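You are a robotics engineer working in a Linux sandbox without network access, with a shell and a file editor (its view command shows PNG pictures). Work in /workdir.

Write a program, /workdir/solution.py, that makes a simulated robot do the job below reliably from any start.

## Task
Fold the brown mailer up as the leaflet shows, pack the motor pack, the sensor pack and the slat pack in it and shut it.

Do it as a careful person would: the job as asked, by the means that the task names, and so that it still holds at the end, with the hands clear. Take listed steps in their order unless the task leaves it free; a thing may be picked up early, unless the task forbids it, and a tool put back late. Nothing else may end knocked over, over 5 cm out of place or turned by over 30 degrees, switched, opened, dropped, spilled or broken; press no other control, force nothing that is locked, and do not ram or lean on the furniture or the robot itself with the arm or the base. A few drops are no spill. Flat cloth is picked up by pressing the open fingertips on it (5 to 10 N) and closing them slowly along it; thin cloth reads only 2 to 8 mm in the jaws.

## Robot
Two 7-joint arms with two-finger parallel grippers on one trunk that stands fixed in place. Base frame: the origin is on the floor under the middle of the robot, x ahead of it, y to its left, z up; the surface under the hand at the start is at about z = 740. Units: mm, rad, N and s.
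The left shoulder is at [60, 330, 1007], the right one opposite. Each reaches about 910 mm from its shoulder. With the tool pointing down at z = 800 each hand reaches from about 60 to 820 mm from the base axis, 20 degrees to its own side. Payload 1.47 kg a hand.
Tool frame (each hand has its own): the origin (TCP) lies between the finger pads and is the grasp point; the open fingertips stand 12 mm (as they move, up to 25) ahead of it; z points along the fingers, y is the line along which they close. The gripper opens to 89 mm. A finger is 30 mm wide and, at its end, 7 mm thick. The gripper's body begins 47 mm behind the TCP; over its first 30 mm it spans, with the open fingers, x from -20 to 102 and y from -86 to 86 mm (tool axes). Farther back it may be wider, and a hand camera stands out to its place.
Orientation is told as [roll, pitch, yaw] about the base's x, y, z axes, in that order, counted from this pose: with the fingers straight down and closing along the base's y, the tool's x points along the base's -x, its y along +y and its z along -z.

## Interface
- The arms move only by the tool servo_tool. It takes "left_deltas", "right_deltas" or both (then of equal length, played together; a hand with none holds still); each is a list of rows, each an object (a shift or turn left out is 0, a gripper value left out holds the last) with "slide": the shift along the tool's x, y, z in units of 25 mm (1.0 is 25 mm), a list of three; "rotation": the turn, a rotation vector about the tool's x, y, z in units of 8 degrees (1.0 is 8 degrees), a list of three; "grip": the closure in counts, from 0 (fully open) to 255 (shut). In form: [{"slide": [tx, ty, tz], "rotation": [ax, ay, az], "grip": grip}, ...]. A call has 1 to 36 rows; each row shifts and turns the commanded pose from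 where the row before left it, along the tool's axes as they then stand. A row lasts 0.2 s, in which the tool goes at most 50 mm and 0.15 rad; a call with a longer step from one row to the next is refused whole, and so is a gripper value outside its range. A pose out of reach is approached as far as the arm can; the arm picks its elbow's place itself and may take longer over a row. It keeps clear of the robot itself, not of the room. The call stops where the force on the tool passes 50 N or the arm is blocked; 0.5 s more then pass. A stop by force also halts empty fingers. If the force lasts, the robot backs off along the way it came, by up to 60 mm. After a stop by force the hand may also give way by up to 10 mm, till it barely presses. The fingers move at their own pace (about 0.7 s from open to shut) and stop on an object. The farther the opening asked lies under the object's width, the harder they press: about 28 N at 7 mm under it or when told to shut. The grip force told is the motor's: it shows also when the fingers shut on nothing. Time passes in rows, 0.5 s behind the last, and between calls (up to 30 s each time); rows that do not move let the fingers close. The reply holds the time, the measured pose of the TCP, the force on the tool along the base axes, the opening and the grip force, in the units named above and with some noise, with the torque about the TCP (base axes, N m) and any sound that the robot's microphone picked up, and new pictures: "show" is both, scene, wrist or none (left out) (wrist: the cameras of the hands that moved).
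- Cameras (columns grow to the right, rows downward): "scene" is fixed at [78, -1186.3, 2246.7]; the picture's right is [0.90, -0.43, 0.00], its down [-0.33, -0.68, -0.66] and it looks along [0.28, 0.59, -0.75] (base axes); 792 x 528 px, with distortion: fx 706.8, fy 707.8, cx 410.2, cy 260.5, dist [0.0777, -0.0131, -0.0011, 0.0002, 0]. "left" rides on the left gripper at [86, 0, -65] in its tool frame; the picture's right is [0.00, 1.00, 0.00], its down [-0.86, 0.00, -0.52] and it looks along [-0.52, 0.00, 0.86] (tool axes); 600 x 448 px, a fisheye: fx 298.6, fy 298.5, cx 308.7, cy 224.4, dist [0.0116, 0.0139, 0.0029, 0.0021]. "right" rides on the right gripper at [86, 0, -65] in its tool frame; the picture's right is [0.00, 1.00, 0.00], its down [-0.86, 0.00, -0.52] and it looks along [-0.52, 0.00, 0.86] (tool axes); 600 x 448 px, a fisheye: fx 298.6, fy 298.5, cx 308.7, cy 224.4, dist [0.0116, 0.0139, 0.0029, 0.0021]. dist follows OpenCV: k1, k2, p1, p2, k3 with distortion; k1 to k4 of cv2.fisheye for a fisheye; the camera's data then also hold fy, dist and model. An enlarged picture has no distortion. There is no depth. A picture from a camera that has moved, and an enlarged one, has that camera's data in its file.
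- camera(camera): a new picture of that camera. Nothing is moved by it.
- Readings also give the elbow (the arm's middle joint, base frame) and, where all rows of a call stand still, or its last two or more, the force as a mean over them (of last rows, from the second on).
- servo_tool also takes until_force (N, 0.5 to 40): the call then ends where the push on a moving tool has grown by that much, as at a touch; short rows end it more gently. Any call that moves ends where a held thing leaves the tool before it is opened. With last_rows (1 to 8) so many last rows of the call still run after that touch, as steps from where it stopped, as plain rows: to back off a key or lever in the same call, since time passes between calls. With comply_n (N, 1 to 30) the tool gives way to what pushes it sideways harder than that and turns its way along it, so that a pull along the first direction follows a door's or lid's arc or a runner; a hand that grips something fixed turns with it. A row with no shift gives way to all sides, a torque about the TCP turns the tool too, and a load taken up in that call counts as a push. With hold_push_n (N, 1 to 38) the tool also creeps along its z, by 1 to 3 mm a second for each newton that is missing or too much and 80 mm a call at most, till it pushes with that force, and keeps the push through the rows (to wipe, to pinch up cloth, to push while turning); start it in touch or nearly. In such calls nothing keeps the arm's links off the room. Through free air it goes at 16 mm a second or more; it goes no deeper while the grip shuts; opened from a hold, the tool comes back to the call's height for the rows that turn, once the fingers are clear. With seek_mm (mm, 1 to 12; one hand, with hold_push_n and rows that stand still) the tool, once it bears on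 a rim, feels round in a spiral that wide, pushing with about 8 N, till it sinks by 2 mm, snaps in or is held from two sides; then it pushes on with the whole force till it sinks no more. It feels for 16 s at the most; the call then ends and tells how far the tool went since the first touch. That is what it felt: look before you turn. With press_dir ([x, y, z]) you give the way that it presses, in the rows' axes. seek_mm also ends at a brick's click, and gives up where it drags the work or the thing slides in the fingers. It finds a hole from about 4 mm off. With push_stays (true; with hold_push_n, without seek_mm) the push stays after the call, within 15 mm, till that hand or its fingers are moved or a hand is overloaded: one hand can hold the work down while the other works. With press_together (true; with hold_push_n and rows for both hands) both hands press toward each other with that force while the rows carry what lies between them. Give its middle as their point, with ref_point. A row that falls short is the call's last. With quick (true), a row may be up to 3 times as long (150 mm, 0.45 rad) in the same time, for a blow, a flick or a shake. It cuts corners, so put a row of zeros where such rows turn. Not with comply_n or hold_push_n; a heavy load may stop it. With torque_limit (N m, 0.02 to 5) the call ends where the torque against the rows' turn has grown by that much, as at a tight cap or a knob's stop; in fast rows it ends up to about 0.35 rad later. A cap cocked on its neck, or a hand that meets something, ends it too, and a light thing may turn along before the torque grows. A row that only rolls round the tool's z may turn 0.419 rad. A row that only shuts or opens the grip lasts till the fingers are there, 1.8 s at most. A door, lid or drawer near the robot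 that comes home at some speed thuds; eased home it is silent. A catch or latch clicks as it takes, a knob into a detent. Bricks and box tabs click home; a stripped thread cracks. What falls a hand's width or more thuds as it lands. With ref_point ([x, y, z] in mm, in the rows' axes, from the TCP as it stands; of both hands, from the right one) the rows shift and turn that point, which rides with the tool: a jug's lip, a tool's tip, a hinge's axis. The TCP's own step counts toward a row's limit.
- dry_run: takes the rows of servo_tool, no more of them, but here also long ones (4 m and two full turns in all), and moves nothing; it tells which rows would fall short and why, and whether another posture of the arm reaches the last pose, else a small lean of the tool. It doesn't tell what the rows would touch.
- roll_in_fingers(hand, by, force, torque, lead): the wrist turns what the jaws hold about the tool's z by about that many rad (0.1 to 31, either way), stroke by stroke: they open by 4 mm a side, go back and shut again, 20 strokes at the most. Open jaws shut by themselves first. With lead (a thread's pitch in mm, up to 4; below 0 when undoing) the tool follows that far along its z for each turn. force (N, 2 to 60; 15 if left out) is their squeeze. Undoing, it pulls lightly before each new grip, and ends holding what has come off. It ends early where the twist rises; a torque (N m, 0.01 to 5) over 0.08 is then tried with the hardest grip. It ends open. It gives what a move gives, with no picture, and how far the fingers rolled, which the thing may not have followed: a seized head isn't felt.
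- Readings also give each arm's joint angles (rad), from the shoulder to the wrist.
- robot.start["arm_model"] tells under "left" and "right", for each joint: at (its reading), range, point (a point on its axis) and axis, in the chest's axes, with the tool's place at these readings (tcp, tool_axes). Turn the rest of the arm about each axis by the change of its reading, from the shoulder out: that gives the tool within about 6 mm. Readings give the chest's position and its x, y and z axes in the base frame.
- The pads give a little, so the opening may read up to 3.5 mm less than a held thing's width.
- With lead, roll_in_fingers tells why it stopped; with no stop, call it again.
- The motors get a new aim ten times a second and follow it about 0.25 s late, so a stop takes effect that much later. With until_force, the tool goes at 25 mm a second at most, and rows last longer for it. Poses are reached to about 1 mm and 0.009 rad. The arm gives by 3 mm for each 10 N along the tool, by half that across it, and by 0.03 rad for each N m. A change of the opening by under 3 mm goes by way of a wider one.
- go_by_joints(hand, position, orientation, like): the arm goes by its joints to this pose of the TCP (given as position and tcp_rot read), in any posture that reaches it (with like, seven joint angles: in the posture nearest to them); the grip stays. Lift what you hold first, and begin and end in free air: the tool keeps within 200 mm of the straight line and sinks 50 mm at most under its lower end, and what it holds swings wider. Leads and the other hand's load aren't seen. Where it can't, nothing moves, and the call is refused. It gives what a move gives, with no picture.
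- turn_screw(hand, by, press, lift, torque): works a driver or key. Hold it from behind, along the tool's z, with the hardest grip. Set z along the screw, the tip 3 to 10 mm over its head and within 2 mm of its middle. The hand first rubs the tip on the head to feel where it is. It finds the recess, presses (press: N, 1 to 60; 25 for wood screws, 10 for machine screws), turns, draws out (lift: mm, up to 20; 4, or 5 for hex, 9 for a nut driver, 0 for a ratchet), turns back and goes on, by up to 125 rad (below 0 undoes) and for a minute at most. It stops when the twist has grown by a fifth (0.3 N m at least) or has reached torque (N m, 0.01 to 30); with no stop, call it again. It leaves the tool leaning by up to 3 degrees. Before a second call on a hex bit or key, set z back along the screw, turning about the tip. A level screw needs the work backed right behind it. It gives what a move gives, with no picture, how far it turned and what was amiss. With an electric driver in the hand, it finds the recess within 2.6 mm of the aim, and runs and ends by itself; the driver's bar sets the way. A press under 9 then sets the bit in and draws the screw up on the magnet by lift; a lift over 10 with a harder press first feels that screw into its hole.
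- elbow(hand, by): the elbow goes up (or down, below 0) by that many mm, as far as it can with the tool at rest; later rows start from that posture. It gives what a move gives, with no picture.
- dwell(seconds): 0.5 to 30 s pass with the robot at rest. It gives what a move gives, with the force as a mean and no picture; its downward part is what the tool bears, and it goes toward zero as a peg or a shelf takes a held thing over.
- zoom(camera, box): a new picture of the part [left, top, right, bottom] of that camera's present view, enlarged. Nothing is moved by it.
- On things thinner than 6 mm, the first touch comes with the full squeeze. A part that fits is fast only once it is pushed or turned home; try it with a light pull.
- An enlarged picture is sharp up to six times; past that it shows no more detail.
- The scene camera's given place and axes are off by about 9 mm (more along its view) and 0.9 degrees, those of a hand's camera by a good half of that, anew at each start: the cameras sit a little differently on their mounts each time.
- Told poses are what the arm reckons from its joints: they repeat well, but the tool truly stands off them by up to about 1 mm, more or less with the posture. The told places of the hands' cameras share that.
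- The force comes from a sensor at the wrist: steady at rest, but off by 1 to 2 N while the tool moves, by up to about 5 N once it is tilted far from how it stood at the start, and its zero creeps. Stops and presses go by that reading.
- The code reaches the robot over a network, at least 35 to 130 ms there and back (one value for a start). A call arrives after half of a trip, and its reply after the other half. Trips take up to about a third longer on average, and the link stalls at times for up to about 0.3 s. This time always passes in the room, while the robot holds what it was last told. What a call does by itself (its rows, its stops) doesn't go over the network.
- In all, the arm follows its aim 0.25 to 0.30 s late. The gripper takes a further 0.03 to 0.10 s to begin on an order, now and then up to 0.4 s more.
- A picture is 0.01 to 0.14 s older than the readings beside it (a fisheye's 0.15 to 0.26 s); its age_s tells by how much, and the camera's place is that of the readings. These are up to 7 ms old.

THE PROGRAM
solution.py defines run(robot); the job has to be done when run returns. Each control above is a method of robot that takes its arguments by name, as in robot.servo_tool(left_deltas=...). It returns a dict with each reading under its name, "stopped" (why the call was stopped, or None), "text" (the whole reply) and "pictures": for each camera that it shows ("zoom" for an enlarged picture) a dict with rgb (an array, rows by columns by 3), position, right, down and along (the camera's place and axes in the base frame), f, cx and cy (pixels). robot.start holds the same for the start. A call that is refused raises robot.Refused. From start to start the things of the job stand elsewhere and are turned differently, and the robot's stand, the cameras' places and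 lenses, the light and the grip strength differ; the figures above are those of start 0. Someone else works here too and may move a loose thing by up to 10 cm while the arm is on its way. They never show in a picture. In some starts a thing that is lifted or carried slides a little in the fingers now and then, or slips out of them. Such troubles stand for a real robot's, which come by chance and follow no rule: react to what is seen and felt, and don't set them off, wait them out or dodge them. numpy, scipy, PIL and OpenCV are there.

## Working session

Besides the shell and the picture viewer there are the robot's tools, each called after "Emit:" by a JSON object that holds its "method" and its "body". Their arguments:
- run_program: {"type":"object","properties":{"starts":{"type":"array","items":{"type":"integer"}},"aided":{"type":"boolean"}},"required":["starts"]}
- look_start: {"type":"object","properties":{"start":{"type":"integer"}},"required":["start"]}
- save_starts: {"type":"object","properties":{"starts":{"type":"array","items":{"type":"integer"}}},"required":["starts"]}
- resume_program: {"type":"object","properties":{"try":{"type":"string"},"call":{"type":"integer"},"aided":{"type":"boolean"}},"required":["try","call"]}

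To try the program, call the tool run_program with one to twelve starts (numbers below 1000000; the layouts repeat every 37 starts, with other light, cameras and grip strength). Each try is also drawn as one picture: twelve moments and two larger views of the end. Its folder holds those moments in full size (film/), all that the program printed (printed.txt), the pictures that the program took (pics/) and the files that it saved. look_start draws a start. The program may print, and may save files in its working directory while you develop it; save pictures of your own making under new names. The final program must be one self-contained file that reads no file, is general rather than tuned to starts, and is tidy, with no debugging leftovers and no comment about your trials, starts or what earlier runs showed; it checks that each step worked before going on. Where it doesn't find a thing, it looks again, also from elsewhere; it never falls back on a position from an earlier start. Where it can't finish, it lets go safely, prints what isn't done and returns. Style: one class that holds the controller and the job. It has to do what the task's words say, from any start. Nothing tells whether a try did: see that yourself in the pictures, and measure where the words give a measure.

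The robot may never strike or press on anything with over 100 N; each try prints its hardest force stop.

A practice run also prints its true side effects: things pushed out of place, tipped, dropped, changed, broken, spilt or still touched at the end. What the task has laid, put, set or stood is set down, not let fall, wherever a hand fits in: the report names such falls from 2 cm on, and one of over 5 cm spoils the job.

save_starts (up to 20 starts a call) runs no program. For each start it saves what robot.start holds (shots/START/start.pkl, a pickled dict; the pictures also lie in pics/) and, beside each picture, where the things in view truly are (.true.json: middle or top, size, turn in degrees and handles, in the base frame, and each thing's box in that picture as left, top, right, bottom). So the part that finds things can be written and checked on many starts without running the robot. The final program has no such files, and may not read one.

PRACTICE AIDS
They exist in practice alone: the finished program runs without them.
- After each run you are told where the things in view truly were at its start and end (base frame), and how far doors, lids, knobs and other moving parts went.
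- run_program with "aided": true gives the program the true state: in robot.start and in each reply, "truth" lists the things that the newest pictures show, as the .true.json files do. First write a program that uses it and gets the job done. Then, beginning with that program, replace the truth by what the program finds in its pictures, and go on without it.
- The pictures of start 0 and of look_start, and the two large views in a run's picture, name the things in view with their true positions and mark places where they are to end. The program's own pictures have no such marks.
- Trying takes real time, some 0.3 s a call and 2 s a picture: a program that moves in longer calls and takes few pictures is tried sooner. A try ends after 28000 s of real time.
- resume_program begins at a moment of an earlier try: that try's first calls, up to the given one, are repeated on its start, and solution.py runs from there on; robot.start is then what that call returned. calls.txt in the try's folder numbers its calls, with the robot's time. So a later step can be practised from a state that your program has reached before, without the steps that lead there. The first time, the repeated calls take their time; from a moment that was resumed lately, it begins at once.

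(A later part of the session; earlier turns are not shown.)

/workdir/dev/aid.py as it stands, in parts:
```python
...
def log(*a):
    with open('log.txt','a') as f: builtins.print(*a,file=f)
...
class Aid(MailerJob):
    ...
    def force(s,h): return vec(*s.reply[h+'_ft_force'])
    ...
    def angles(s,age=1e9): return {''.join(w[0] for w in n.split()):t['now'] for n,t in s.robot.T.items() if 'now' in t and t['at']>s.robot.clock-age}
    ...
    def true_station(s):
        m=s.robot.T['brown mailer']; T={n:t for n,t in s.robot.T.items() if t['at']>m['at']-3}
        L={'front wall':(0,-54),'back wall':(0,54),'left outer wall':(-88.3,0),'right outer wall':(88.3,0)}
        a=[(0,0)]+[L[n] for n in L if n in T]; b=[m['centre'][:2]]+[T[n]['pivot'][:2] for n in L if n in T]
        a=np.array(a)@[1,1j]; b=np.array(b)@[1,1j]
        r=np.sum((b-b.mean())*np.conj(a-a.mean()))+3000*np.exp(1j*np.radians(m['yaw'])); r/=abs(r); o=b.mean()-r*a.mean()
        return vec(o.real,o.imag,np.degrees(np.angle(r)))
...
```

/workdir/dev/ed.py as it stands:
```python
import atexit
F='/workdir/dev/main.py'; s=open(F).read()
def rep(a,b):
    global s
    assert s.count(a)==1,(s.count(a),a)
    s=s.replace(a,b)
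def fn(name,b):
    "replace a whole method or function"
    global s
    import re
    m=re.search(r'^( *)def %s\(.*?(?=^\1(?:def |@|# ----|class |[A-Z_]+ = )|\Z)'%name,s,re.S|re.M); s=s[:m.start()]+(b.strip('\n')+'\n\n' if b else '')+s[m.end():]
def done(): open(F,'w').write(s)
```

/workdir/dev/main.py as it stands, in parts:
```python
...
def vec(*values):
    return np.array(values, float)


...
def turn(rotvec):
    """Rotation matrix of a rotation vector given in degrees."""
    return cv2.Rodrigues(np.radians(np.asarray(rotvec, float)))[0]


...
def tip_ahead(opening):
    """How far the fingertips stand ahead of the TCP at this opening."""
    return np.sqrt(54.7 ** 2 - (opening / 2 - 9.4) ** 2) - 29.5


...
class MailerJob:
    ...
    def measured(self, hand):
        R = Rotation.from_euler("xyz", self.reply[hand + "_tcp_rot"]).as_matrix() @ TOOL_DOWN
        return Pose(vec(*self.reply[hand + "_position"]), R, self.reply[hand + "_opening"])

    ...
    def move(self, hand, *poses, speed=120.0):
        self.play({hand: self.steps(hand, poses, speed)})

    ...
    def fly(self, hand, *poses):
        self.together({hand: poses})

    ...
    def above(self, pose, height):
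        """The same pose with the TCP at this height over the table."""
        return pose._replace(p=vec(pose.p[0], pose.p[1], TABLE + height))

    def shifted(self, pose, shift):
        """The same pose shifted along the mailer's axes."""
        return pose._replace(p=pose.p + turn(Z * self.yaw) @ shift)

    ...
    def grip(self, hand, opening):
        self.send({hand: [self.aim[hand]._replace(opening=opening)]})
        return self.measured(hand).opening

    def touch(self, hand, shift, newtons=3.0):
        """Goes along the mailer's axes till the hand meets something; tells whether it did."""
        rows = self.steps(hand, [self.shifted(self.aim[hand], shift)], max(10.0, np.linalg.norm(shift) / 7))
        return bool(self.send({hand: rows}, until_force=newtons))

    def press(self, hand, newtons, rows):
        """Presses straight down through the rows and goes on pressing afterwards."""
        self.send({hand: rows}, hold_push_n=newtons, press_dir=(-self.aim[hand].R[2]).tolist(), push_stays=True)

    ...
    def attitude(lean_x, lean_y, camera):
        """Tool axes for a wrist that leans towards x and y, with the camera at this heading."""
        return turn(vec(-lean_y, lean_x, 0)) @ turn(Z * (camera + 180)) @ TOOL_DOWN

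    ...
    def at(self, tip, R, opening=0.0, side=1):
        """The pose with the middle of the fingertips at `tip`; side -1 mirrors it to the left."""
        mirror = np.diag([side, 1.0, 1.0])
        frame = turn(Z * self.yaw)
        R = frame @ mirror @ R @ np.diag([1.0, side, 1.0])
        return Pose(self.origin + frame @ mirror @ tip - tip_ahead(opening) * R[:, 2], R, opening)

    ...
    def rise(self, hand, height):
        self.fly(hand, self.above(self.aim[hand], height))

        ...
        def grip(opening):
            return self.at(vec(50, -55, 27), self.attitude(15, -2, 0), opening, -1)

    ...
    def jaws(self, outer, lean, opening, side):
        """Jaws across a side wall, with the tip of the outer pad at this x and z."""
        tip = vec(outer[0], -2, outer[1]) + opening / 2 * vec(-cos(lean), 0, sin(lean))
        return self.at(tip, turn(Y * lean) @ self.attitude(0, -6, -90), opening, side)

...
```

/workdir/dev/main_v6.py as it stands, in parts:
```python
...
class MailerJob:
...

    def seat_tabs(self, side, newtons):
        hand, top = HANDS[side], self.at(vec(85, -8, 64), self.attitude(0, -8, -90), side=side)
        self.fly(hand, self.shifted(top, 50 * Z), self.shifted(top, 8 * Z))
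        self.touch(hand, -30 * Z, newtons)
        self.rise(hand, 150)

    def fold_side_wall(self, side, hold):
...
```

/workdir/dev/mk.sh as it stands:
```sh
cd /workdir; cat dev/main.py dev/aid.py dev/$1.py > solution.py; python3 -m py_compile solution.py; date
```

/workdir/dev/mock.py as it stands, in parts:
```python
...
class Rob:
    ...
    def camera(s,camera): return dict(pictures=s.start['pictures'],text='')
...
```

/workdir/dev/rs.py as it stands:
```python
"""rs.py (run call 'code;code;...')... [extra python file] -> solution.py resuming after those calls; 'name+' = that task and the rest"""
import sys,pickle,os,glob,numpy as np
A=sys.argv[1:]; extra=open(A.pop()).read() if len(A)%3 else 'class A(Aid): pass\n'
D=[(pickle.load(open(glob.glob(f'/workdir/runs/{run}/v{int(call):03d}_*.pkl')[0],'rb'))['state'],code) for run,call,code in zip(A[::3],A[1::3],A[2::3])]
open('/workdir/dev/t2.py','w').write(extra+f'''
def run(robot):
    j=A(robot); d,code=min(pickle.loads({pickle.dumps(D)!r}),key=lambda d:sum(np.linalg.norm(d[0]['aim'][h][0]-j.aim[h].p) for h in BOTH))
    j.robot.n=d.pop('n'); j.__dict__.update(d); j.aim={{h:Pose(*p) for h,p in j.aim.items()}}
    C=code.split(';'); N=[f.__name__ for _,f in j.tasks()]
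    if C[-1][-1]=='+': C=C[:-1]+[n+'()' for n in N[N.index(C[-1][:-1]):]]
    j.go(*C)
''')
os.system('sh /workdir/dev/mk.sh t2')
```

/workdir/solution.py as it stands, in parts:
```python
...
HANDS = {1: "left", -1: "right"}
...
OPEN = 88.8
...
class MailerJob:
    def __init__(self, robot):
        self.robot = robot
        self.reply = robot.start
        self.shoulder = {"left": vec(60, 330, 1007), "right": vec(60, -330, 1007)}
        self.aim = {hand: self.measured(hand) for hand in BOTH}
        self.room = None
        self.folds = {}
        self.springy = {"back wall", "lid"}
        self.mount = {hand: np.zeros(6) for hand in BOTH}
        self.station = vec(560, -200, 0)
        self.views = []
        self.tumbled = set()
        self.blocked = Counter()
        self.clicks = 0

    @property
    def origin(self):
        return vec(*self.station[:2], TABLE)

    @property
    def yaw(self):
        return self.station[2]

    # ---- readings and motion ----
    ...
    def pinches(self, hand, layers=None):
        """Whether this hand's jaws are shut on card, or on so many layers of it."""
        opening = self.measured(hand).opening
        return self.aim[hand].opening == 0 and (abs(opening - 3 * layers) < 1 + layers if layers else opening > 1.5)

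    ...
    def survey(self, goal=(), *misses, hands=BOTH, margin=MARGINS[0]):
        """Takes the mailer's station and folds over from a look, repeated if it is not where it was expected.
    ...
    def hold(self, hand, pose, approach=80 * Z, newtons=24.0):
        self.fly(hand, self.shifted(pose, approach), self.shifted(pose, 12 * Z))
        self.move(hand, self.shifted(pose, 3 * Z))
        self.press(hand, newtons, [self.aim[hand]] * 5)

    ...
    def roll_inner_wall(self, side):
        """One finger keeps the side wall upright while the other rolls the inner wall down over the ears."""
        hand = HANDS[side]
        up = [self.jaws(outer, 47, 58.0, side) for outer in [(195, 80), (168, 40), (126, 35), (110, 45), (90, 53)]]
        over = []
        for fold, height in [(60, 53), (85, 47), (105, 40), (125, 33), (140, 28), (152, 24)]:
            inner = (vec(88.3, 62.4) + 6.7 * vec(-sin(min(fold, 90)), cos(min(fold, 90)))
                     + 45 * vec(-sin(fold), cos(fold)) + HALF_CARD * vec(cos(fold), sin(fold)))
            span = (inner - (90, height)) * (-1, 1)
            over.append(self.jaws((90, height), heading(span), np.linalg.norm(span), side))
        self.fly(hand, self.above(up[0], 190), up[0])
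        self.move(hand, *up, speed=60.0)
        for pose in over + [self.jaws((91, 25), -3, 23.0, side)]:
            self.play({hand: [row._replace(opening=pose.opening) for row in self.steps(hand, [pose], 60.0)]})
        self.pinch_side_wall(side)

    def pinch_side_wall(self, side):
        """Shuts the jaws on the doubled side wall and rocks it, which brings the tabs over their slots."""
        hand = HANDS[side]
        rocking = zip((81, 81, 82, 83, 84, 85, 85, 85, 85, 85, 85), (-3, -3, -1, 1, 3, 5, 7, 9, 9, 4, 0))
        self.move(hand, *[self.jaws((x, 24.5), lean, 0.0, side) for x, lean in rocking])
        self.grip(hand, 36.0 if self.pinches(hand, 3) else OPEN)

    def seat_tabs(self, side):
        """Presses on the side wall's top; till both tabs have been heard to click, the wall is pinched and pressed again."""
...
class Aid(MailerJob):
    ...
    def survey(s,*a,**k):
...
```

Emit:
{"method": "resume_program", "body": {"try": "067_start438", "call": 107, "aided": true}}

```text
start 438: the program ran to its end; ended at 372 s after 42 calls; force stops 0; side effects: mailer right front ear is still touched; mailer right back ear is still touched; picture: runs/069_start438/film.png
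truly, at the start (base frame, mm): brown mailer middle [544.0, -112.0, 741.0], turned -92.0 degrees; motor pack middle [556.0, 264.0, 753.0], turned -161.0 degrees; brown mailer inside top [548.0, -112.0, 743.0], turned -92.0 degrees; sensor pack middle [478.0, 60.0, 750.0], turned 175.0 degrees; slat pack middle [524.0, 177.0, 750.0], turned -113.0 degrees; brown mailer right front ear middle [456.0, -217.0, 741.0], turned to -0.0 degrees (shut 90.0, open 0.0); brown mailer front wall middle [460.0, -108.0, 741.0], turned to -0.0 degrees (shut 90.0, open 0.0); brown mailer right outer wall middle [539.0, -230.0, 741.0], turned to -0.0 degrees (shut 90.0, open 0.0); brown mailer right wall top middle [537.0, -264.0, 741.0], turned to 0.0 degrees (shut 90.0, open 0.0); brown mailer right inner wall middle [536.0, -297.0, 741.0], turned to 0.0 degrees (shut 90.0, open 0.0); brown mailer left front ear middle [465.0, 1.0, 741.0], turned to -0.0 degrees (shut 90.0, open 0.0); brown mailer right back ear middle [622.0, -224.0, 741.0], turned to 0.0 degrees (shut 90.0, open 0.0); brown mailer back wall middle [628.0, -115.0, 741.0], turned to -0.0 degrees (shut 90.0, open 0.0); brown mailer left inner wall middle [552.0, 74.0, 741.0], turned to 0.0 degrees (shut 90.0, open 0.0); brown mailer left outer wall middle [549.0, 7.0, 741.0], turned to -0.0 degrees (shut 90.0, open 0.0); motor clamp middle [600.0, 455.0, 758.0], turned -90.0 degrees
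truly, at the end (base frame, mm): brown mailer middle [538.0, -120.0, 742.0], turned 90.0 degrees; motor pack middle [556.0, 264.0, 753.0], turned -161.0 degrees; brown mailer inside top [534.0, -120.0, 743.0], turned 90.0 degrees; sensor pack middle [496.0, 345.0, 750.0], turned -90.0 degrees; slat pack middle [497.0, 435.0, 750.0], turned -90.0 degrees; brown mailer right front ear middle [568.0, -35.0, 772.0], turned to 90.0 degrees (shut 90.0, open 0.0); brown mailer right back ear middle [507.0, -35.0, 772.0], turned to 90.0 degrees (shut 90.0, open 0.0); brown mailer right outer wall middle [537.0, -1.0, 743.0], turned to 0.2 degrees (shut 90.0, open 0.0); brown mailer right wall top middle [537.0, 33.0, 743.0], turned to 1.1 degrees (shut 90.0, open 0.0); brown mailer right lid wing middle [484.0, -21.0, 856.0], turned to 1.4 degrees (shut 90.0, open 0.0); brown mailer front wall middle [593.0, -119.0, 772.0], turned to 88.0 degrees (shut 90.0, open 0.0); brown mailer back wall middle [484.0, -120.0, 773.0], turned to 89.5 degrees (shut 90.0, open 0.0); brown mailer right inner wall middle [536.0, 66.0, 744.0], turned to 0.4 degrees (shut 90.0, open 0.0); brown mailer lid middle [484.0, -121.0, 855.0], turned to 1.1 degrees (shut 90.0, open 0.0); brown mailer left front ear middle [570.0, -204.0, 772.0], turned to 90.4 degrees (shut 90.0, open 0.0); brown mailer left back ear middle [508.0, -205.0, 771.0], turned to 91.0 degrees (shut 90.0, open 0.0)
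truly, parts that move: brown mailer right front ear turns from 90 (shut) to 0 (open) degrees: -0 at the start, -5 to 157.8 on the way, 90 at the end; brown mailer front wall turns from 90 (shut) to 0 (open) degrees: -0 at the start, -0 to 137 on the way, 88 at the end; brown mailer right outer wall turns from 90 (shut) to 0 (open) degrees: -0 at the start, -0 to 0.3 on the way, 0.2 at the end; brown mailer right wall top turns from 90 (shut) to 0 (open) degrees: 0 at the start, 0 to 1.2 on the way, 1.1 at the end; brown mailer right inner wall turns from 90 (shut) to 0 (open) degrees: 0 at the start, 0 to 0.5 on the way, 0.4 at the end; brown mailer left front ear turns from 90 (shut) to 0 (open) degrees: -0 at the start, -5 to 156 on the way, 90.4 at the end; brown mailer right back ear turns from 90 (shut) to 0 (open) degrees: 0 at the start, -1.2 to 149.8 on the way, 90 at the end; brown mailer back wall turns from 90 (shut) to 0 (open) degrees: -0 at the start, -0 to 140.1 on the way, 89.5 at the end
```

Emit:
{"method": "resume_program", "body": {"try": "067_start420", "call": 214, "aided": true}}

```text
start 420: the program ran to its end; ended at 537 s after 14 calls; force stops 1, the hardest at 50 N; side effects: mailer right front ear is still touched; mailer right back ear is still touched; mailer left inner is still touched; picture: runs/070_start420/film.png
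truly, at the start (base frame, mm): brown mailer middle [548.0, -173.0, 741.0], turned -137.0 degrees; motor pack middle [511.0, 101.0, 753.0], turned -31.0 degrees; brown mailer inside top [551.0, -176.0, 743.0], turned -137.0 degrees; sensor pack middle [454.0, 194.0, 750.0], turned -70.0 degrees; slat pack middle [505.0, 272.0, 750.0], turned 16.0 degrees; folded pink t-shirt middle [700.0, 197.0, 771.0], turned -89.0 degrees; folded pink t-shirt middle [708.0, 202.0, 750.0], turned -91.0 degrees; brown mailer right front ear middle [412.0, -186.0, 741.0], turned to -0.0 degrees (shut 90.0, open 0.0); brown mailer right outer wall middle [461.0, -254.0, 741.0], turned to -0.0 degrees (shut 90.0, open 0.0); brown mailer right wall top middle [436.0, -277.0, 741.0], turned to 0.0 degrees (shut 90.0, open 0.0); brown mailer front wall middle [491.0, -111.0, 741.0], turned to 0.0 degrees (shut 90.0, open 0.0); brown mailer right inner wall middle [412.0, -300.0, 741.0], turned to 0.0 degrees (shut 90.0, open 0.0); brown mailer right back ear middle [525.0, -308.0, 741.0], turned to 0.0 degrees (shut 90.0, open 0.0); brown mailer back wall middle [606.0, -235.0, 741.0], turned to -0.0 degrees (shut 90.0, open 0.0); brown mailer left front ear middle [571.0, -38.0, 741.0], turned to -0.0 degrees (shut 90.0, open 0.0); motor clamp middle [550.0, 505.0, 758.0], turned -90.0 degrees
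truly, at the end (base frame, mm): brown mailer middle [492.0, -66.0, 742.0], turned 91.0 degrees; motor pack middle [490.0, 286.0, 753.0], turned -90.0 degrees; brown mailer inside top [488.0, -66.0, 743.0], turned 91.0 degrees; sensor pack middle [449.0, 391.0, 750.0], turned -90.0 degrees; slat pack middle [450.0, 481.0, 750.0], turned 90.0 degrees; brown mailer left inner wall middle [493.0, -164.0, 799.0], turned to 59.0 degrees (shut 90.0, open 0.0); brown mailer right front ear middle [522.0, 19.0, 771.0], turned to 89.9 degrees (shut 90.0, open 0.0); brown mailer right back ear middle [460.0, 19.0, 772.0], turned to 89.9 degrees (shut 90.0, open 0.0); brown mailer left wall top middle [493.0, -194.0, 790.0], turned to 61.0 degrees (shut 90.0, open 0.0); brown mailer left front ear middle [524.0, -152.0, 771.0], turned to 86.4 degrees (shut 90.0, open 0.0); brown mailer right outer wall middle [491.0, 53.0, 742.0], turned to 0.6 degrees (shut 90.0, open 0.0); brown mailer left back ear middle [461.0, -153.0, 771.0], turned to 85.3 degrees (shut 90.0, open 0.0); brown mailer left outer wall middle [493.0, -175.0, 764.0], turned to 47.8 degrees (shut 90.0, open 0.0); brown mailer left lid wing middle [436.0, -166.0, 855.0], turned to 0.1 degrees (shut 90.0, open 0.0); brown mailer right wall top middle [490.0, 87.0, 742.0], turned to 1.0 degrees (shut 90.0, open 0.0); brown mailer right lid wing middle [434.0, 33.0, 855.0], turned to 1.3 degrees (shut 90.0, open 0.0)
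truly, parts that move: brown mailer right front ear turns from 90 (shut) to 0 (open) degrees: -0 at the start, -5.6 to 160 on the way, 89.9 at the end; brown mailer right outer wall turns from 90 (shut) to 0 (open) degrees: -0 at the start, -0 to 0.9 on the way, 0.6 at the end; brown mailer right wall top turns from 90 (shut) to 0 (open) degrees: 0 at the start, 0 to 1.2 on the way, 1 at the end; brown mailer front wall turns from 90 (shut) to 0 (open) degrees: 0 at the start, 0 to 137.3 on the way, 88.1 at the end; brown mailer right inner wall turns from 90 (shut) to 0 (open) degrees: 0 at the start, 0 to 0.5 on the way, 0.4 at the end; brown mailer right back ear turns from 90 (shut) to 0 (open) degrees: 0 at the start, -1 to 147.3 on the way, 89.9 at the end; brown mailer back wall turns from 90 (shut) to 0 (open) degrees: -0 at the start, -0 to 139.4 on the way, 87.9 at the end; brown mailer left front ear turns from 90 (shut) to 0 (open) degrees: -0 at the start, -5.6 to 158.4 on the way, 86.4 at the end
```

```bash
cd /workdir; for r in 068_start432 069_start438 070_start420; do cut -c1-200 runs/$r/log.txt; echo; done
```

```text
  > Drawing back: the jaws did not close on the slat pack.
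park_packs() #69 room 406,388
END 131.1 

  . wait 275.0 538,-118,91 0 bw=72 fw=88 rbe=149
  . wait 291.1 539,-118,90 0 rbe=86 rfe=157
fold_ears #121  m2,4,2,4 538,-118,90   rfe=91 
  take_ears l #127 e -1,-2,7 F 4,1,10 q [ 0.6 -0.   0.5]
hold_wall #135  m4 538,-120,90   bw=90 rbe=90 | bw:86 l:7
  . wait 346.5 537,-119,90 0 lbe=156
  . wait 362.8 539,-119,91 0 lbe=91 lfe=156
fold_ears #149  m4,5,4,5 538,-120,90   lfe=90 | bw:87 l:4
END 370.4 

  . pinch_side_wall 528.5 492,-67,91 0 bw=88 fw=88 lbe=89 lfe=89 liw=89 low=88 lwt=68 rbe=90 rfe=90
  seat_tabs r #227 e 0,0,34 F 0,0,2 q [0.3 0.1 0.4] stopped in row 3 (right hand): the force on the tool passed its limit at 50 N (the readings are from after the stop); the commande
FAIL seat_tabs(-1) 536.8 RuntimeError('a move ended early (stopped in row 3 (right hand): the force on the tool passed its limit at 50 N (the readings are from after the stop); the commanded pose is n
  . go 536.8 492,-66,91 0 lbe=85 lfe=86 liw=59 low=48 lwt=61
```

```bash
cd /workdir; cat > dev/x1.py <<'E'
class A(Aid):
    loud=90
    def n2(s,tag):
        s.robot.camera(camera='right'); a=s.angles(); t=s.true_station(); m=s.measured('right'); F=turn(Z*t[2])
        tip=(m.p+tip_ahead(m.opening)*m.R[:,2]-vec(t[0],t[1],740))@F
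        log(tag,[a[k] for k in('low','lwt','liw','lfe','lbe','fw','bw')],'tip',tip,'o',m.opening,s.reply['right_grasp_force'],'F',s.force('right')@F,'FL',s.force('left')@F,s.robot.T['brown mailer']['tilt'],s.robot.T['brown mailer']['centre'][2])
    def test(s):
        side=-1; hand='right'; top=s.at(vec(85, -8, 64), s.attitude(0, -8, -90), side=side)
        s.n2('start')
        s.fly(hand, s.shifted(top, 50 * Z), s.shifted(top, 8 * Z))
        s.touch(hand, -30 * Z, 5); s.n2('5N')
        s.touch(hand, -30 * Z, 27); s.n2('27N')
        s.press(hand,27,[s.aim[hand]]*10); s.n2('hold27')
        s.rise(hand,150); s.n2('up')
        across = s.jaws((103, 25), -3, 40.0, side)
        s.fly(hand, s.above(across, 130), across)
        s.move(hand, s.jaws((91, 25), -3, 23.0, side), speed=20.0); s.n2('23')
        for x,lean in((81,-3),(83,1),(85,5),(85,9),(85,0)):
            s.move(hand, s.jaws((x, 24.5), lean, 0.0, side)); s.n2('%d %d'%(x,lean))
        s.grip(hand,14); s.n2('14')
        s.grip(hand,36); s.n2('36')
E
python3 dev/rs.py 067_start420 214 'test()' dev/x1.py
```

```text
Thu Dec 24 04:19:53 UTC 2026
```

Emit:
{"method": "resume_program", "body": {"try": "067_start420", "call": 214, "aided": true}}

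```text
start 420: the program ran to its end; ended at 515 s after 2 calls; force stops 0; side effects: mailer right front ear is still touched; mailer right back ear is still touched; picture: runs/071_start420/film.png
truly, at the start (base frame, mm): brown mailer middle [548.0, -173.0, 741.0], turned -137.0 degrees; motor pack middle [511.0, 101.0, 753.0], turned -31.0 degrees; brown mailer inside top [551.0, -176.0, 743.0], turned -137.0 degrees; sensor pack middle [454.0, 194.0, 750.0], turned -70.0 degrees; slat pack middle [505.0, 272.0, 750.0], turned 16.0 degrees; folded pink t-shirt middle [700.0, 197.0, 771.0], turned -89.0 degrees; folded pink t-shirt middle [708.0, 202.0, 750.0], turned -91.0 degrees; brown mailer right front ear middle [412.0, -186.0, 741.0], turned to -0.0 degrees (shut 90.0, open 0.0); brown mailer right outer wall middle [461.0, -254.0, 741.0], turned to -0.0 degrees (shut 90.0, open 0.0); brown mailer right wall top middle [436.0, -277.0, 741.0], turned to 0.0 degrees (shut 90.0, open 0.0); brown mailer front wall middle [491.0, -111.0, 741.0], turned to 0.0 degrees (shut 90.0, open 0.0); brown mailer right inner wall middle [412.0, -300.0, 741.0], turned to 0.0 degrees (shut 90.0, open 0.0); brown mailer right back ear middle [525.0, -308.0, 741.0], turned to 0.0 degrees (shut 90.0, open 0.0); brown mailer back wall middle [606.0, -235.0, 741.0], turned to -0.0 degrees (shut 90.0, open 0.0); brown mailer left front ear middle [571.0, -38.0, 741.0], turned to -0.0 degrees (shut 90.0, open 0.0); motor clamp middle [550.0, 505.0, 758.0], turned -90.0 degrees
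truly, at the end (base frame, mm): brown mailer middle [492.0, -66.0, 742.0], turned 91.0 degrees; motor pack middle [490.0, 286.0, 753.0], turned -90.0 degrees; brown mailer inside top [488.0, -66.0, 743.0], turned 91.0 degrees; sensor pack middle [449.0, 391.0, 750.0], turned -90.0 degrees; slat pack middle [450.0, 481.0, 750.0], turned 90.0 degrees; brown mailer right front ear middle [522.0, 19.0, 771.0], turned to 89.9 degrees (shut 90.0, open 0.0); brown mailer right back ear middle [459.0, 18.0, 771.0], turned to 89.9 degrees (shut 90.0, open 0.0); brown mailer right outer wall middle [490.0, 53.0, 742.0], turned to 0.6 degrees (shut 90.0, open 0.0); brown mailer right wall top middle [490.0, 87.0, 742.0], turned to 1.0 degrees (shut 90.0, open 0.0); brown mailer right lid wing middle [434.0, 32.0, 855.0], turned to 1.3 degrees (shut 90.0, open 0.0); brown mailer front wall middle [547.0, -66.0, 772.0], turned to 88.2 degrees (shut 90.0, open 0.0); brown mailer back wall middle [437.0, -67.0, 772.0], turned to 88.0 degrees (shut 90.0, open 0.0); brown mailer right inner wall middle [489.0, 120.0, 744.0], turned to 0.4 degrees (shut 90.0, open 0.0); brown mailer lid middle [434.0, -67.0, 855.0], turned to 0.9 degrees (shut 90.0, open 0.0); brown mailer left inner wall middle [493.0, -147.0, 775.0], turned to 108.9 degrees (shut 90.0, open 0.0); brown mailer left wall top middle [493.0, -151.0, 804.0], turned to 69.5 degrees (shut 90.0, open 0.0)
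truly, parts that move: brown mailer right front ear turns from 90 (shut) to 0 (open) degrees: -0 at the start, -0 to 89.9 on the way, 89.9 at the end; brown mailer right outer wall turns from 90 (shut) to 0 (open) degrees: -0 at the start, -0 to 0.6 on the way, 0.6 at the end; brown mailer right wall top turns from 90 (shut) to 0 (open) degrees: 0 at the start, 0 to 1 on the way, 1 at the end; brown mailer front wall turns from 90 (shut) to 0 (open) degrees: 0 at the start, 0 to 88.2 on the way, 88.2 at the end; brown mailer right inner wall turns from 90 (shut) to 0 (open) degrees: 0 at the start, 0 to 0.4 on the way, 0.4 at the end; brown mailer right back ear turns from 90 (shut) to 0 (open) degrees: 0 at the start, 0 to 89.9 on the way, 89.9 at the end; brown mailer back wall turns from 90 (shut) to 0 (open) degrees: -0 at the start, -0 to 88 on the way, 88 at the end; brown mailer left front ear turns from 90 (shut) to 0 (open) degrees: -0 at the start, -0 to -0 on the way, -0 at the end
```

```bash
cd /workdir; cut -c1-220 runs/071_start420/log.txt
```

```text
FAIL test() 514.9 KeyError('low') ['test:1516', 'n2:1513']
  . go 514.9 492,-66,91 0 bw=88 fw=88 liw=109 lwt=70 rbe=90 rfe=90
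```

```bash
cd /workdir; sed -i 's/\[a\[k\] for/[a.get(k) for/' dev/x1.py; python3 dev/rs.py 067_start420 214 'test()' dev/x1.py
```

```text
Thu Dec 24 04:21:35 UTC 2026
```

Emit:
{"method": "resume_program", "body": {"try": "067_start420", "call": 214, "aided": true}}

```text
start 420: the program ran to its end; ended at 538 s after 27 calls; force stops 0; side effects: mailer right front ear is still touched; mailer right back ear is still touched; picture: runs/072_start420/film.png
truly, at the start (base frame, mm): brown mailer middle [548.0, -173.0, 741.0], turned -137.0 degrees; motor pack middle [511.0, 101.0, 753.0], turned -31.0 degrees; brown mailer inside top [551.0, -176.0, 743.0], turned -137.0 degrees; sensor pack middle [454.0, 194.0, 750.0], turned -70.0 degrees; slat pack middle [505.0, 272.0, 750.0], turned 16.0 degrees; folded pink t-shirt middle [700.0, 197.0, 771.0], turned -89.0 degrees; folded pink t-shirt middle [708.0, 202.0, 750.0], turned -91.0 degrees; brown mailer right front ear middle [412.0, -186.0, 741.0], turned to -0.0 degrees (shut 90.0, open 0.0); brown mailer right outer wall middle [461.0, -254.0, 741.0], turned to -0.0 degrees (shut 90.0, open 0.0); brown mailer right wall top middle [436.0, -277.0, 741.0], turned to 0.0 degrees (shut 90.0, open 0.0); brown mailer front wall middle [491.0, -111.0, 741.0], turned to 0.0 degrees (shut 90.0, open 0.0); brown mailer right inner wall middle [412.0, -300.0, 741.0], turned to 0.0 degrees (shut 90.0, open 0.0); brown mailer right back ear middle [525.0, -308.0, 741.0], turned to 0.0 degrees (shut 90.0, open 0.0); brown mailer back wall middle [606.0, -235.0, 741.0], turned to -0.0 degrees (shut 90.0, open 0.0); brown mailer left front ear middle [571.0, -38.0, 741.0], turned to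 -0.0 degrees (shut 90.0, open 0.0); motor clamp middle [550.0, 505.0, 758.0], turned -90.0 degrees
truly, at the end (base frame, mm): brown mailer middle [492.0, -66.0, 742.0], turned 91.0 degrees; motor pack middle [490.0, 286.0, 753.0], turned -90.0 degrees; sensor pack middle [449.0, 391.0, 750.0], turned -90.0 degrees; slat pack middle [450.0, 481.0, 750.0], turned 90.0 degrees; brown mailer left inner wall middle [493.0, -147.0, 775.0], turned to 107.2 degrees (shut 90.0, open 0.0); brown mailer left wall top middle [493.0, -151.0, 804.0], turned to 69.7 degrees (shut 90.0, open 0.0); brown mailer left outer wall middle [493.0, -155.0, 772.0], turned to 89.7 degrees (shut 90.0, open 0.0); brown mailer left front ear middle [524.0, -151.0, 771.0], turned to 89.5 degrees (shut 90.0, open 0.0); brown mailer right front ear middle [522.0, 19.0, 771.0], turned to 90.1 degrees (shut 90.0, open 0.0); brown mailer left back ear middle [461.0, -152.0, 771.0], turned to 89.5 degrees (shut 90.0, open 0.0); brown mailer right back ear middle [459.0, 18.0, 771.0], turned to 90.0 degrees (shut 90.0, open 0.0); brown mailer right outer wall middle [490.0, 53.0, 742.0], turned to 0.6 degrees (shut 90.0, open 0.0); brown mailer right wall top middle [490.0, 87.0, 742.0], turned to 1.0 degrees (shut 90.0, open 0.0); brown mailer right lid wing middle [433.0, 32.0, 855.0], turned to 1.3 degrees (shut 90.0, open 0.0); brown mailer left lid wing middle [436.0, -166.0, 855.0], turned to 0.1 degrees (shut 90.0, open 0.0); brown mailer front wall middle [547.0, -66.0, 772.0], turned to 88.1 degrees (shut 90.0, open 0.0)
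truly, parts that move: brown mailer right front ear turns from 90 (shut) to 0 (open) degrees: -0 at the start, -0 to 92.4 on the way, 90.1 at the end; brown mailer right outer wall turns from 90 (shut) to 0 (open) degrees: -0 at the start, -0 to 0.6 on the way, 0.6 at the end; brown mailer right wall top turns from 90 (shut) to 0 (open) degrees: 0 at the start, 0 to 1 on the way, 1 at the end; brown mailer front wall turns from 90 (shut) to 0 (open) degrees: 0 at the start, 0 to 88.2 on the way, 88.1 at the end; brown mailer right inner wall turns from 90 (shut) to 0 (open) degrees: 0 at the start, 0 to 0.4 on the way, 0.4 at the end; brown mailer right back ear turns from 90 (shut) to 0 (open) degrees: 0 at the start, 0 to 92.3 on the way, 90 at the end; brown mailer back wall turns from 90 (shut) to 0 (open) degrees: -0 at the start, -0 to 88 on the way, 87.9 at the end; brown mailer left front ear turns from 90 (shut) to 0 (open) degrees: -0 at the start, -0 to 90 on the way, 89.5 at the end
```

```bash
cd /workdir; cut -c1-220 runs/072_start420/log.txt
```

```text
start [None, 69.5, 108.9, None, None, 88.2, 88.0] tip [-213.8  -13.   302.6] o 88.8 0.1 F [-0.1  0.5  0.3] FL [-1.  -0.1  0.5] 0 742.0
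5N [89.8, 69.7, 108.5, 89.5, 89.5, 88.2, 88.0] tip [-86.  -11.1  66.9] o 0.0 19.5 F [0.  0.6 1.3] FL [-0.9  0.   0.8] 0 742.0
27N [89.8, 69.8, 108.4, 89.5, 89.5, 88.2, 88.0] tip [-85.4 -11.5  66.5] o 0.0 20.1 F [-0.4  1.1  2.8] FL [-0.8 -0.5  0.2] 0 742.0
hold27 [89.9, 70.3, 107.8, 89.5, 89.5, 88.2, 88.0] tip [-85.2 -11.3  65.8] o 0.0 17.9 F [-2.9 10.  28.5] FL [-0.9 -1.8 -0.7] 0 742.0
up [89.8, 69.8, 108.2, 89.5, 89.5, 88.2, 87.9] tip [-86.8 -10.5 110.8] o 0.0 19.8 F [-0.2  0.4  0. ] FL [-1.2 -0.2  0.5] 0 742.0
23 [90.3, 69.2, 108.7, 89.8, 89.8, 88.2, 87.9] tip [-79.6  -3.3  24.6] o 23.1 1.2 F [-2.5  0.3  0.2] FL [ 1.  -0.4  0.6] 0 742.0
81 -3 [90.4, 67.1, 112.8, 90.0, 90.0, 88.2, 87.9] tip [-85.6  -3.   25.6] o 9.6 24.2 F [-4.8  0.7  2.8] FL [ 4.1 -0.6  1. ] 0 742.0
83 1 [90.2, 65.2, 114.7, 89.7, 89.7, 88.2, 87.9] tip [-85.6  -3.3  25.1] o 9.2 23.9 F [-2.2 -0.6  2.6] FL [2.9 0.8 1.9] 0 742.0
85 5 [90.2, 62.1, 116.5, 89.7, 89.7, 88.2, 87.9] tip [-85.4  -3.3  25.2] o 10.6 23.6 F [ 0.3 -0.2  2.9] FL [1.4 0.8 4.7] 1 743.0
85 9 [90.1, 56.7, 118.0, 89.6, 89.6, 88.2, 87.9] tip [-84.4  -3.3  25.5] o 12.9 24.2 F [ 1.2 -0.8  2.7] FL [0.3 1.  4.7] 1 743.0
85 0 [90.1, 67.2, 112.8, 89.7, 89.7, 88.2, 87.9] tip [-85.7  -2.8  24.9] o 9.2 23.2 F [-1.7  1.   3.3] FL [0.  0.4 1.4] 0 742.0
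14 [89.7, 69.7, 107.2, 89.5, 89.5, 88.1, 87.9] tip [-83.8  -2.6  23. ] o 14.5 0.0 F [0.  0.4 0.2] FL [-0.9 -0.3  0.4] 0 742.0
36 [89.7, 69.7, 107.2, 89.5, 89.5, 88.1, 87.9] tip [-83.6  -2.8  23.5] o 36.3 0.0 F [0.  0.5 0.3] FL [-0.7 -0.1  0.9] 0 742.0
END 538.3 bw=88 fw=88 lbe=90 lfe=90 liw=107 low=90 lwt=70 rbe=90 rfe=90
```

```bash
cd /workdir; python3 - <<'E'
s=open('dev/x1.py').read()
a=s.index("        s.fly(hand, s.shifted(top, 50"); b=s.index("        across =")
s=s[:a]+s[b:]
s=s.replace("((81,-3),(83,1),(85,5),(85,9),(85,0))","((81,-3),(85,9),(85,0),(85,-4),(85,-8),(85,-11))")
s+='''        s.rise(hand,130); s.fly(hand, s.shifted(top, 50 * Z), s.shifted(top, 8 * Z))
        s.touch(hand, -30 * Z, 5); s.n2('5N')
        s.touch(hand, -30 * Z, 27); s.n2('27N')
'''
open('dev/x1.py','w').write(s)
E
python3 dev/rs.py 067_start420 214 'test()' dev/x1.py
```

```text
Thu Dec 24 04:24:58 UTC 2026
```

Emit:
{"method": "resume_program", "body": {"try": "067_start420", "call": 214, "aided": true}}

```text
start 420: the program ran to its end; ended at 535 s after 26 calls; force stops 0; side effects: mailer right front ear is still touched; mailer right back ear is still touched; mailer left roll is still touched; picture: runs/073_start420/film.png
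truly, at the start (base frame, mm): brown mailer middle [548.0, -173.0, 741.0], turned -137.0 degrees; motor pack middle [511.0, 101.0, 753.0], turned -31.0 degrees; brown mailer inside top [551.0, -176.0, 743.0], turned -137.0 degrees; sensor pack middle [454.0, 194.0, 750.0], turned -70.0 degrees; slat pack middle [505.0, 272.0, 750.0], turned 16.0 degrees; folded pink t-shirt middle [700.0, 197.0, 771.0], turned -89.0 degrees; folded pink t-shirt middle [708.0, 202.0, 750.0], turned -91.0 degrees; brown mailer right front ear middle [412.0, -186.0, 741.0], turned to -0.0 degrees (shut 90.0, open 0.0); brown mailer right outer wall middle [461.0, -254.0, 741.0], turned to -0.0 degrees (shut 90.0, open 0.0); brown mailer right wall top middle [436.0, -277.0, 741.0], turned to 0.0 degrees (shut 90.0, open 0.0); brown mailer front wall middle [491.0, -111.0, 741.0], turned to 0.0 degrees (shut 90.0, open 0.0); brown mailer right inner wall middle [412.0, -300.0, 741.0], turned to 0.0 degrees (shut 90.0, open 0.0); brown mailer right back ear middle [525.0, -308.0, 741.0], turned to 0.0 degrees (shut 90.0, open 0.0); brown mailer back wall middle [606.0, -235.0, 741.0], turned to -0.0 degrees (shut 90.0, open 0.0); brown mailer left front ear middle [571.0, -38.0, 741.0], turned to -0.0 degrees (shut 90.0, open 0.0); motor clamp middle [550.0, 505.0, 758.0], turned -90.0 degrees
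truly, at the end (base frame, mm): brown mailer middle [492.0, -66.0, 741.0], turned 91.0 degrees; motor pack middle [490.0, 286.0, 753.0], turned -90.0 degrees; brown mailer inside top [488.0, -66.0, 743.0], turned 91.0 degrees; sensor pack middle [449.0, 391.0, 750.0], turned -90.0 degrees; slat pack middle [450.0, 481.0, 750.0], turned 90.0 degrees; brown mailer left wall top middle [494.0, -151.0, 802.0], turned to 92.9 degrees (shut 90.0, open 0.0); brown mailer right front ear middle [522.0, 19.0, 771.0], turned to 89.9 degrees (shut 90.0, open 0.0); brown mailer right back ear middle [459.0, 18.0, 771.0], turned to 89.7 degrees (shut 90.0, open 0.0); brown mailer left inner wall middle [494.0, -148.0, 772.0], turned to 86.4 degrees (shut 90.0, open 0.0); brown mailer left outer wall middle [494.0, -155.0, 772.0], turned to 89.7 degrees (shut 90.0, open 0.0); brown mailer right outer wall middle [490.0, 53.0, 742.0], turned to 0.8 degrees (shut 90.0, open 0.0); brown mailer left front ear middle [525.0, -151.0, 771.0], turned to 89.5 degrees (shut 90.0, open 0.0); brown mailer left back ear middle [463.0, -152.0, 771.0], turned to 89.5 degrees (shut 90.0, open 0.0); brown mailer left lid wing middle [437.0, -167.0, 855.0], turned to 0.1 degrees (shut 90.0, open 0.0); brown mailer right wall top middle [489.0, 87.0, 742.0], turned to 1.0 degrees (shut 90.0, open 0.0); brown mailer right lid wing middle [434.0, 32.0, 855.0], turned to 1.3 degrees (shut 90.0, open 0.0)
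truly, parts that move: brown mailer right front ear turns from 90 (shut) to 0 (open) degrees: -0 at the start, -0 to 91.8 on the way, 89.9 at the end; brown mailer right outer wall turns from 90 (shut) to 0 (open) degrees: -0 at the start, -0 to 0.8 on the way, 0.8 at the end; brown mailer right wall top turns from 90 (shut) to 0 (open) degrees: 0 at the start, 0 to 1 on the way, 1 at the end; brown mailer front wall turns from 90 (shut) to 0 (open) degrees: 0 at the start, 0 to 88.3 on the way, 88.3 at the end; brown mailer right inner wall turns from 90 (shut) to 0 (open) degrees: 0 at the start, 0 to 0.4 on the way, 0.4 at the end; brown mailer right back ear turns from 90 (shut) to 0 (open) degrees: 0 at the start, 0 to 91.8 on the way, 89.7 at the end; brown mailer back wall turns from 90 (shut) to 0 (open) degrees: -0 at the start, -0 to 88 on the way, 88 at the end; brown mailer left front ear turns from 90 (shut) to 0 (open) degrees: -0 at the start, -0 to 90 on the way, 89.5 at the end
```

```bash
cd /workdir; cut -c1-220 runs/073_start420/log.txt
```

```text
start [None, 69.5, 108.9, None, None, 88.2, 88.0] tip [-213.8  -13.   302.6] o 88.8 0.1 F [-0.1  0.5  0.3] FL [-1.  -0.1  0.5] 0 742.0
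23 [89.9, 69.5, 108.7, 89.5, 89.5, 88.2, 88.0] tip [-80.6  -4.   23.8] o 22.8 0.9 F [-1.7  0.1  0.5] FL [ 0.5 -0.2  0.2] 0 742.0
81 -3 [90.4, 67.1, 112.8, 90.0, 90.0, 88.2, 88.0] tip [-85.8  -3.9  24.7] o 9.9 24.0 F [-5.1 -0.1  3.4] FL [3.5 0.2 1.7] 0 742.0
85 9 [90.0, 58.3, 116.5, 89.6, 89.6, 88.2, 88.0] tip [-84.1  -3.7  24.9] o 13.2 23.9 F [1.  0.6 3.8] FL [-0.3  1.7  4.9] 1 743.0
85 0 [90.0, 68.4, 111.6, 89.6, 89.6, 88.3, 88.0] tip [-85.8  -4.2  24.4] o 9.6 24.2 F [-1.   0.   3.2] FL [-0.1  0.7  0.6] 0 742.0
85 -4 [90.4, 70.5, 109.6, 90.0, 90.0, 88.3, 88.0] tip [-85.6  -3.7  25.5] o 9.9 23.8 F [-2.5 -0.4  4.5] FL [1.1 1.1 0.8] 1 742.0
85 -8 [90.4, 76.8, 103.5, 90.0, 90.0, 88.3, 88.0] tip [-87.   -3.9  25.6] o 12.5 23.6 F [-3.9  0.2  5.3] FL [1.4 0.5 0.1] 0 742.0
    524.6 heard: click, click
85 -11 [90.4, 80.1, 100.2, 90.0, 90.0, 88.3, 88.0] tip [-88.   -4.   25.6] o 13.9 24.0 F [-4.3 -0.   5.9] FL [2.4 0.7 0.8] 1 742.0
14 [90.4, 80.2, 100.1, 90.0, 90.0, 88.3, 88.0] tip [-88.6  -3.1  23.1] o 15.5 5.5 F [-2.6  0.1  1.4] FL [ 1.9 -0.   0.8] 0 742.0
36 [89.7, 80.2, 100.1, 89.5, 89.5, 88.3, 88.0] tip [-84.7  -4.   23.6] o 36.0 0.0 F [-0.1  0.3  0.1] FL [-0.9 -0.3  0.3] 0 742.0
5N [89.6, 80.1, 99.4, 89.5, 89.5, 88.3, 88.0] tip [-83.6  -9.   65.9] o 0.0 17.8 F [0.4 0.8 1.2] FL [-0.9 -0.4  0.6] 0 742.0
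27N [89.7, 92.9, 86.4, 89.5, 89.5, 88.3, 88.0] tip [-82.9 -10.5  64.4] o 0.0 18.7 F [-1.1  1.1  2.7] FL [-0.4 -0.1  1.2] 0 742.0
END 534.6 bw=88 fw=88 lbe=90 lfe=90 liw=86 low=90 lwt=93 rbe=90 rfe=90
```

```bash
cd /workdir/dev; python3 - <<'E'
from ed import *
import re
rep('''        self.pinch_side_wall(side)

    def pinch_side_wall(self, side):
        """Shuts the jaws on the doubled side wall and rocks it, which brings the tabs over their slots."""
        hand = HANDS[side]
        rocking''','''        # Rocking the shut jaws outward frees the tabs from the floor; rocking them inward draws the tabs into the slots.
        rocking''')
rep('''        self.grip(hand, 36.0 if self.pinches(hand, 3) else OPEN)
''','''        doubled = self.pinches(hand, 3)
        if doubled and self.clicks < 2:
            self.move(hand, *[self.jaws((85, 24.5), lean, 0.0, side) for lean in (-4, -8, -12, -12)])
        self.grip(hand, 36.0 if doubled else OPEN)
''')
fn("seat_tabs",'''    def seat_tabs(self, side, newtons):
        hand, top = HANDS[side], self.at(vec(85, -8, 64), self.attitude(0, -8, -90), side=side)
        self.fly(hand, self.shifted(top, 50 * Z), self.shifted(top, 8 * Z))
        self.touch(hand, -30 * Z, newtons)
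        self.rise(hand, 150)
''')
rep('''            hold()
            self.clicks = 0
            self.roll_inner_wall(side)
            if self.survey(hooked, sprung, raised, hands=hands):
                self.seat_tabs(side)
''','''            self.clicks = 0
            for newtons in (27, 35):
                hold()
                self.roll_inner_wall(side)
                if not self.survey(hooked, sprung, raised, hands=hands):
                    return
                self.seat_tabs(side, newtons)
                if self.clicks >= 2:
                    return
''')
done()
E
cd ..
python3 dev/rs.py 067_start420 214 'roll_inner_wall(-1);n2(1);rise("right",190);seat_tabs(-1,27);n2(2);roll_inner_wall(-1);n2(3);__dict__.update(clicks=0);rise("right",190);roll_inner_wall(-1);n2(4);rise("right",190);seat_tabs(-1,35);n2(5)' dev/x1.py; sed -i 's/    loud=90/    loud=10/' solution.py
```

```text
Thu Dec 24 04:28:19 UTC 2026
```

Emit:
{"method": "resume_program", "body": {"try": "067_start420", "call": 214, "aided": true}}

```text
start 420: the program ran to its end; ended at 592 s after 49 calls; force stops 0; side effects: mailer right front ear is still touched; mailer right back ear is still touched; picture: runs/074_start420/film.png
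truly, at the start (base frame, mm): brown mailer middle [548.0, -173.0, 741.0], turned -137.0 degrees; motor pack middle [511.0, 101.0, 753.0], turned -31.0 degrees; brown mailer inside top [551.0, -176.0, 743.0], turned -137.0 degrees; sensor pack middle [454.0, 194.0, 750.0], turned -70.0 degrees; slat pack middle [505.0, 272.0, 750.0], turned 16.0 degrees; folded pink t-shirt middle [700.0, 197.0, 771.0], turned -89.0 degrees; folded pink t-shirt middle [708.0, 202.0, 750.0], turned -91.0 degrees; brown mailer right front ear middle [412.0, -186.0, 741.0], turned to -0.0 degrees (shut 90.0, open 0.0); brown mailer right outer wall middle [461.0, -254.0, 741.0], turned to -0.0 degrees (shut 90.0, open 0.0); brown mailer right wall top middle [436.0, -277.0, 741.0], turned to 0.0 degrees (shut 90.0, open 0.0); brown mailer front wall middle [491.0, -111.0, 741.0], turned to 0.0 degrees (shut 90.0, open 0.0); brown mailer right inner wall middle [412.0, -300.0, 741.0], turned to 0.0 degrees (shut 90.0, open 0.0); brown mailer right back ear middle [525.0, -308.0, 741.0], turned to 0.0 degrees (shut 90.0, open 0.0); brown mailer back wall middle [606.0, -235.0, 741.0], turned to -0.0 degrees (shut 90.0, open 0.0); brown mailer left front ear middle [571.0, -38.0, 741.0], turned to -0.0 degrees (shut 90.0, open 0.0); motor clamp middle [550.0, 505.0, 758.0], turned -90.0 degrees
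truly, at the end (base frame, mm): brown mailer middle [492.0, -66.0, 742.0], turned 91.0 degrees; motor pack middle [490.0, 286.0, 753.0], turned -90.0 degrees; brown mailer inside top [488.0, -66.0, 743.0], turned 91.0 degrees; sensor pack middle [449.0, 391.0, 750.0], turned -90.0 degrees; slat pack middle [450.0, 481.0, 750.0], turned 90.0 degrees; brown mailer right front ear middle [522.0, 19.0, 771.0], turned to 89.9 degrees (shut 90.0, open 0.0); brown mailer right back ear middle [459.0, 18.0, 771.0], turned to 89.8 degrees (shut 90.0, open 0.0); brown mailer right outer wall middle [490.0, 53.0, 742.0], turned to 0.8 degrees (shut 90.0, open 0.0); brown mailer left lid wing middle [436.0, -167.0, 855.0], turned to 0.1 degrees (shut 90.0, open 0.0); brown mailer right wall top middle [489.0, 86.0, 742.0], turned to 1.0 degrees (shut 90.0, open 0.0); brown mailer left wall top middle [493.0, -152.0, 802.0], turned to 93.1 degrees (shut 90.0, open 0.0); brown mailer right lid wing middle [433.0, 32.0, 855.0], turned to 1.2 degrees (shut 90.0, open 0.0); brown mailer front wall middle [547.0, -65.0, 772.0], turned to 88.1 degrees (shut 90.0, open 0.0); brown mailer back wall middle [437.0, -67.0, 772.0], turned to 87.9 degrees (shut 90.0, open 0.0); brown mailer right inner wall middle [489.0, 120.0, 744.0], turned to 0.4 degrees (shut 90.0, open 0.0); brown mailer lid middle [434.0, -67.0, 855.0], turned to 0.9 degrees (shut 90.0, open 0.0)
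truly, parts that move: brown mailer right front ear turns from 90 (shut) to 0 (open) degrees: -0 at the start, -0 to 91.8 on the way, 89.9 at the end; brown mailer right outer wall turns from 90 (shut) to 0 (open) degrees: -0 at the start, -0 to 1.1 on the way, 0.8 at the end; brown mailer right wall top turns from 90 (shut) to 0 (open) degrees: 0 at the start, 0 to 1 on the way, 1 at the end; brown mailer front wall turns from 90 (shut) to 0 (open) degrees: 0 at the start, 0 to 88.2 on the way, 88.1 at the end; brown mailer right inner wall turns from 90 (shut) to 0 (open) degrees: 0 at the start, 0 to 0.4 on the way, 0.4 at the end; brown mailer right back ear turns from 90 (shut) to 0 (open) degrees: 0 at the start, 0 to 91.8 on the way, 89.8 at the end; brown mailer back wall turns from 90 (shut) to 0 (open) degrees: -0 at the start, -0 to 88 on the way, 87.9 at the end; brown mailer left front ear turns from 90 (shut) to 0 (open) degrees: -0 at the start, -0 to 90.2 on the way, 89.5 at the end
```

```bash
cd /workdir; cut -c1-220 runs/074_start420/log.txt
```

```text
    534.1 heard: click, click
1 [89.6, 80.1, 99.6, 89.5, 89.5, 88.2, 88.0] tip [-83.5  -4.6  23.3] o 35.6 0.0 F [-0.3  0.2  0.1] FL [-1.2 -0.1  0.7] 0 742.0
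2 [89.6, 93.0, 99.6, 89.5, 89.5, 88.2, 87.9] tip [-83.2 -10.3 124.9] o 0.0 19.2 F [0.  0.3 0.2] FL [-0.5  0.4  1.4] 0 742.0
3 [89.6, 89.1, 90.9, 89.5, 89.5, 88.1, 87.9] tip [-84.9  -3.   23.5] o 35.6 0.0 F [ 0.   0.2 -0.1] FL [-1.  -0.3  0.3] 0 742.0
4 [89.6, 87.1, 93.2, 89.5, 89.5, 88.1, 87.9] tip [-83.3  -4.7  22.7] o 35.6 0.1 F [0.1 0.1 0.2] FL [-1.  -0.3 -0.4] 0 742.0
5 [89.6, 93.1, 93.2, 89.5, 89.5, 88.1, 87.9] tip [-83.2  -8.8 124.2] o 0.0 19.4 F [0.5 0.1 0.1] FL [-1.  -0.1 -0.3] 0 742.0
END 591.7 bw=88 fw=88 lbe=90 lfe=90 liw=93 low=90 lwt=93 rbe=90 rfe=90
```

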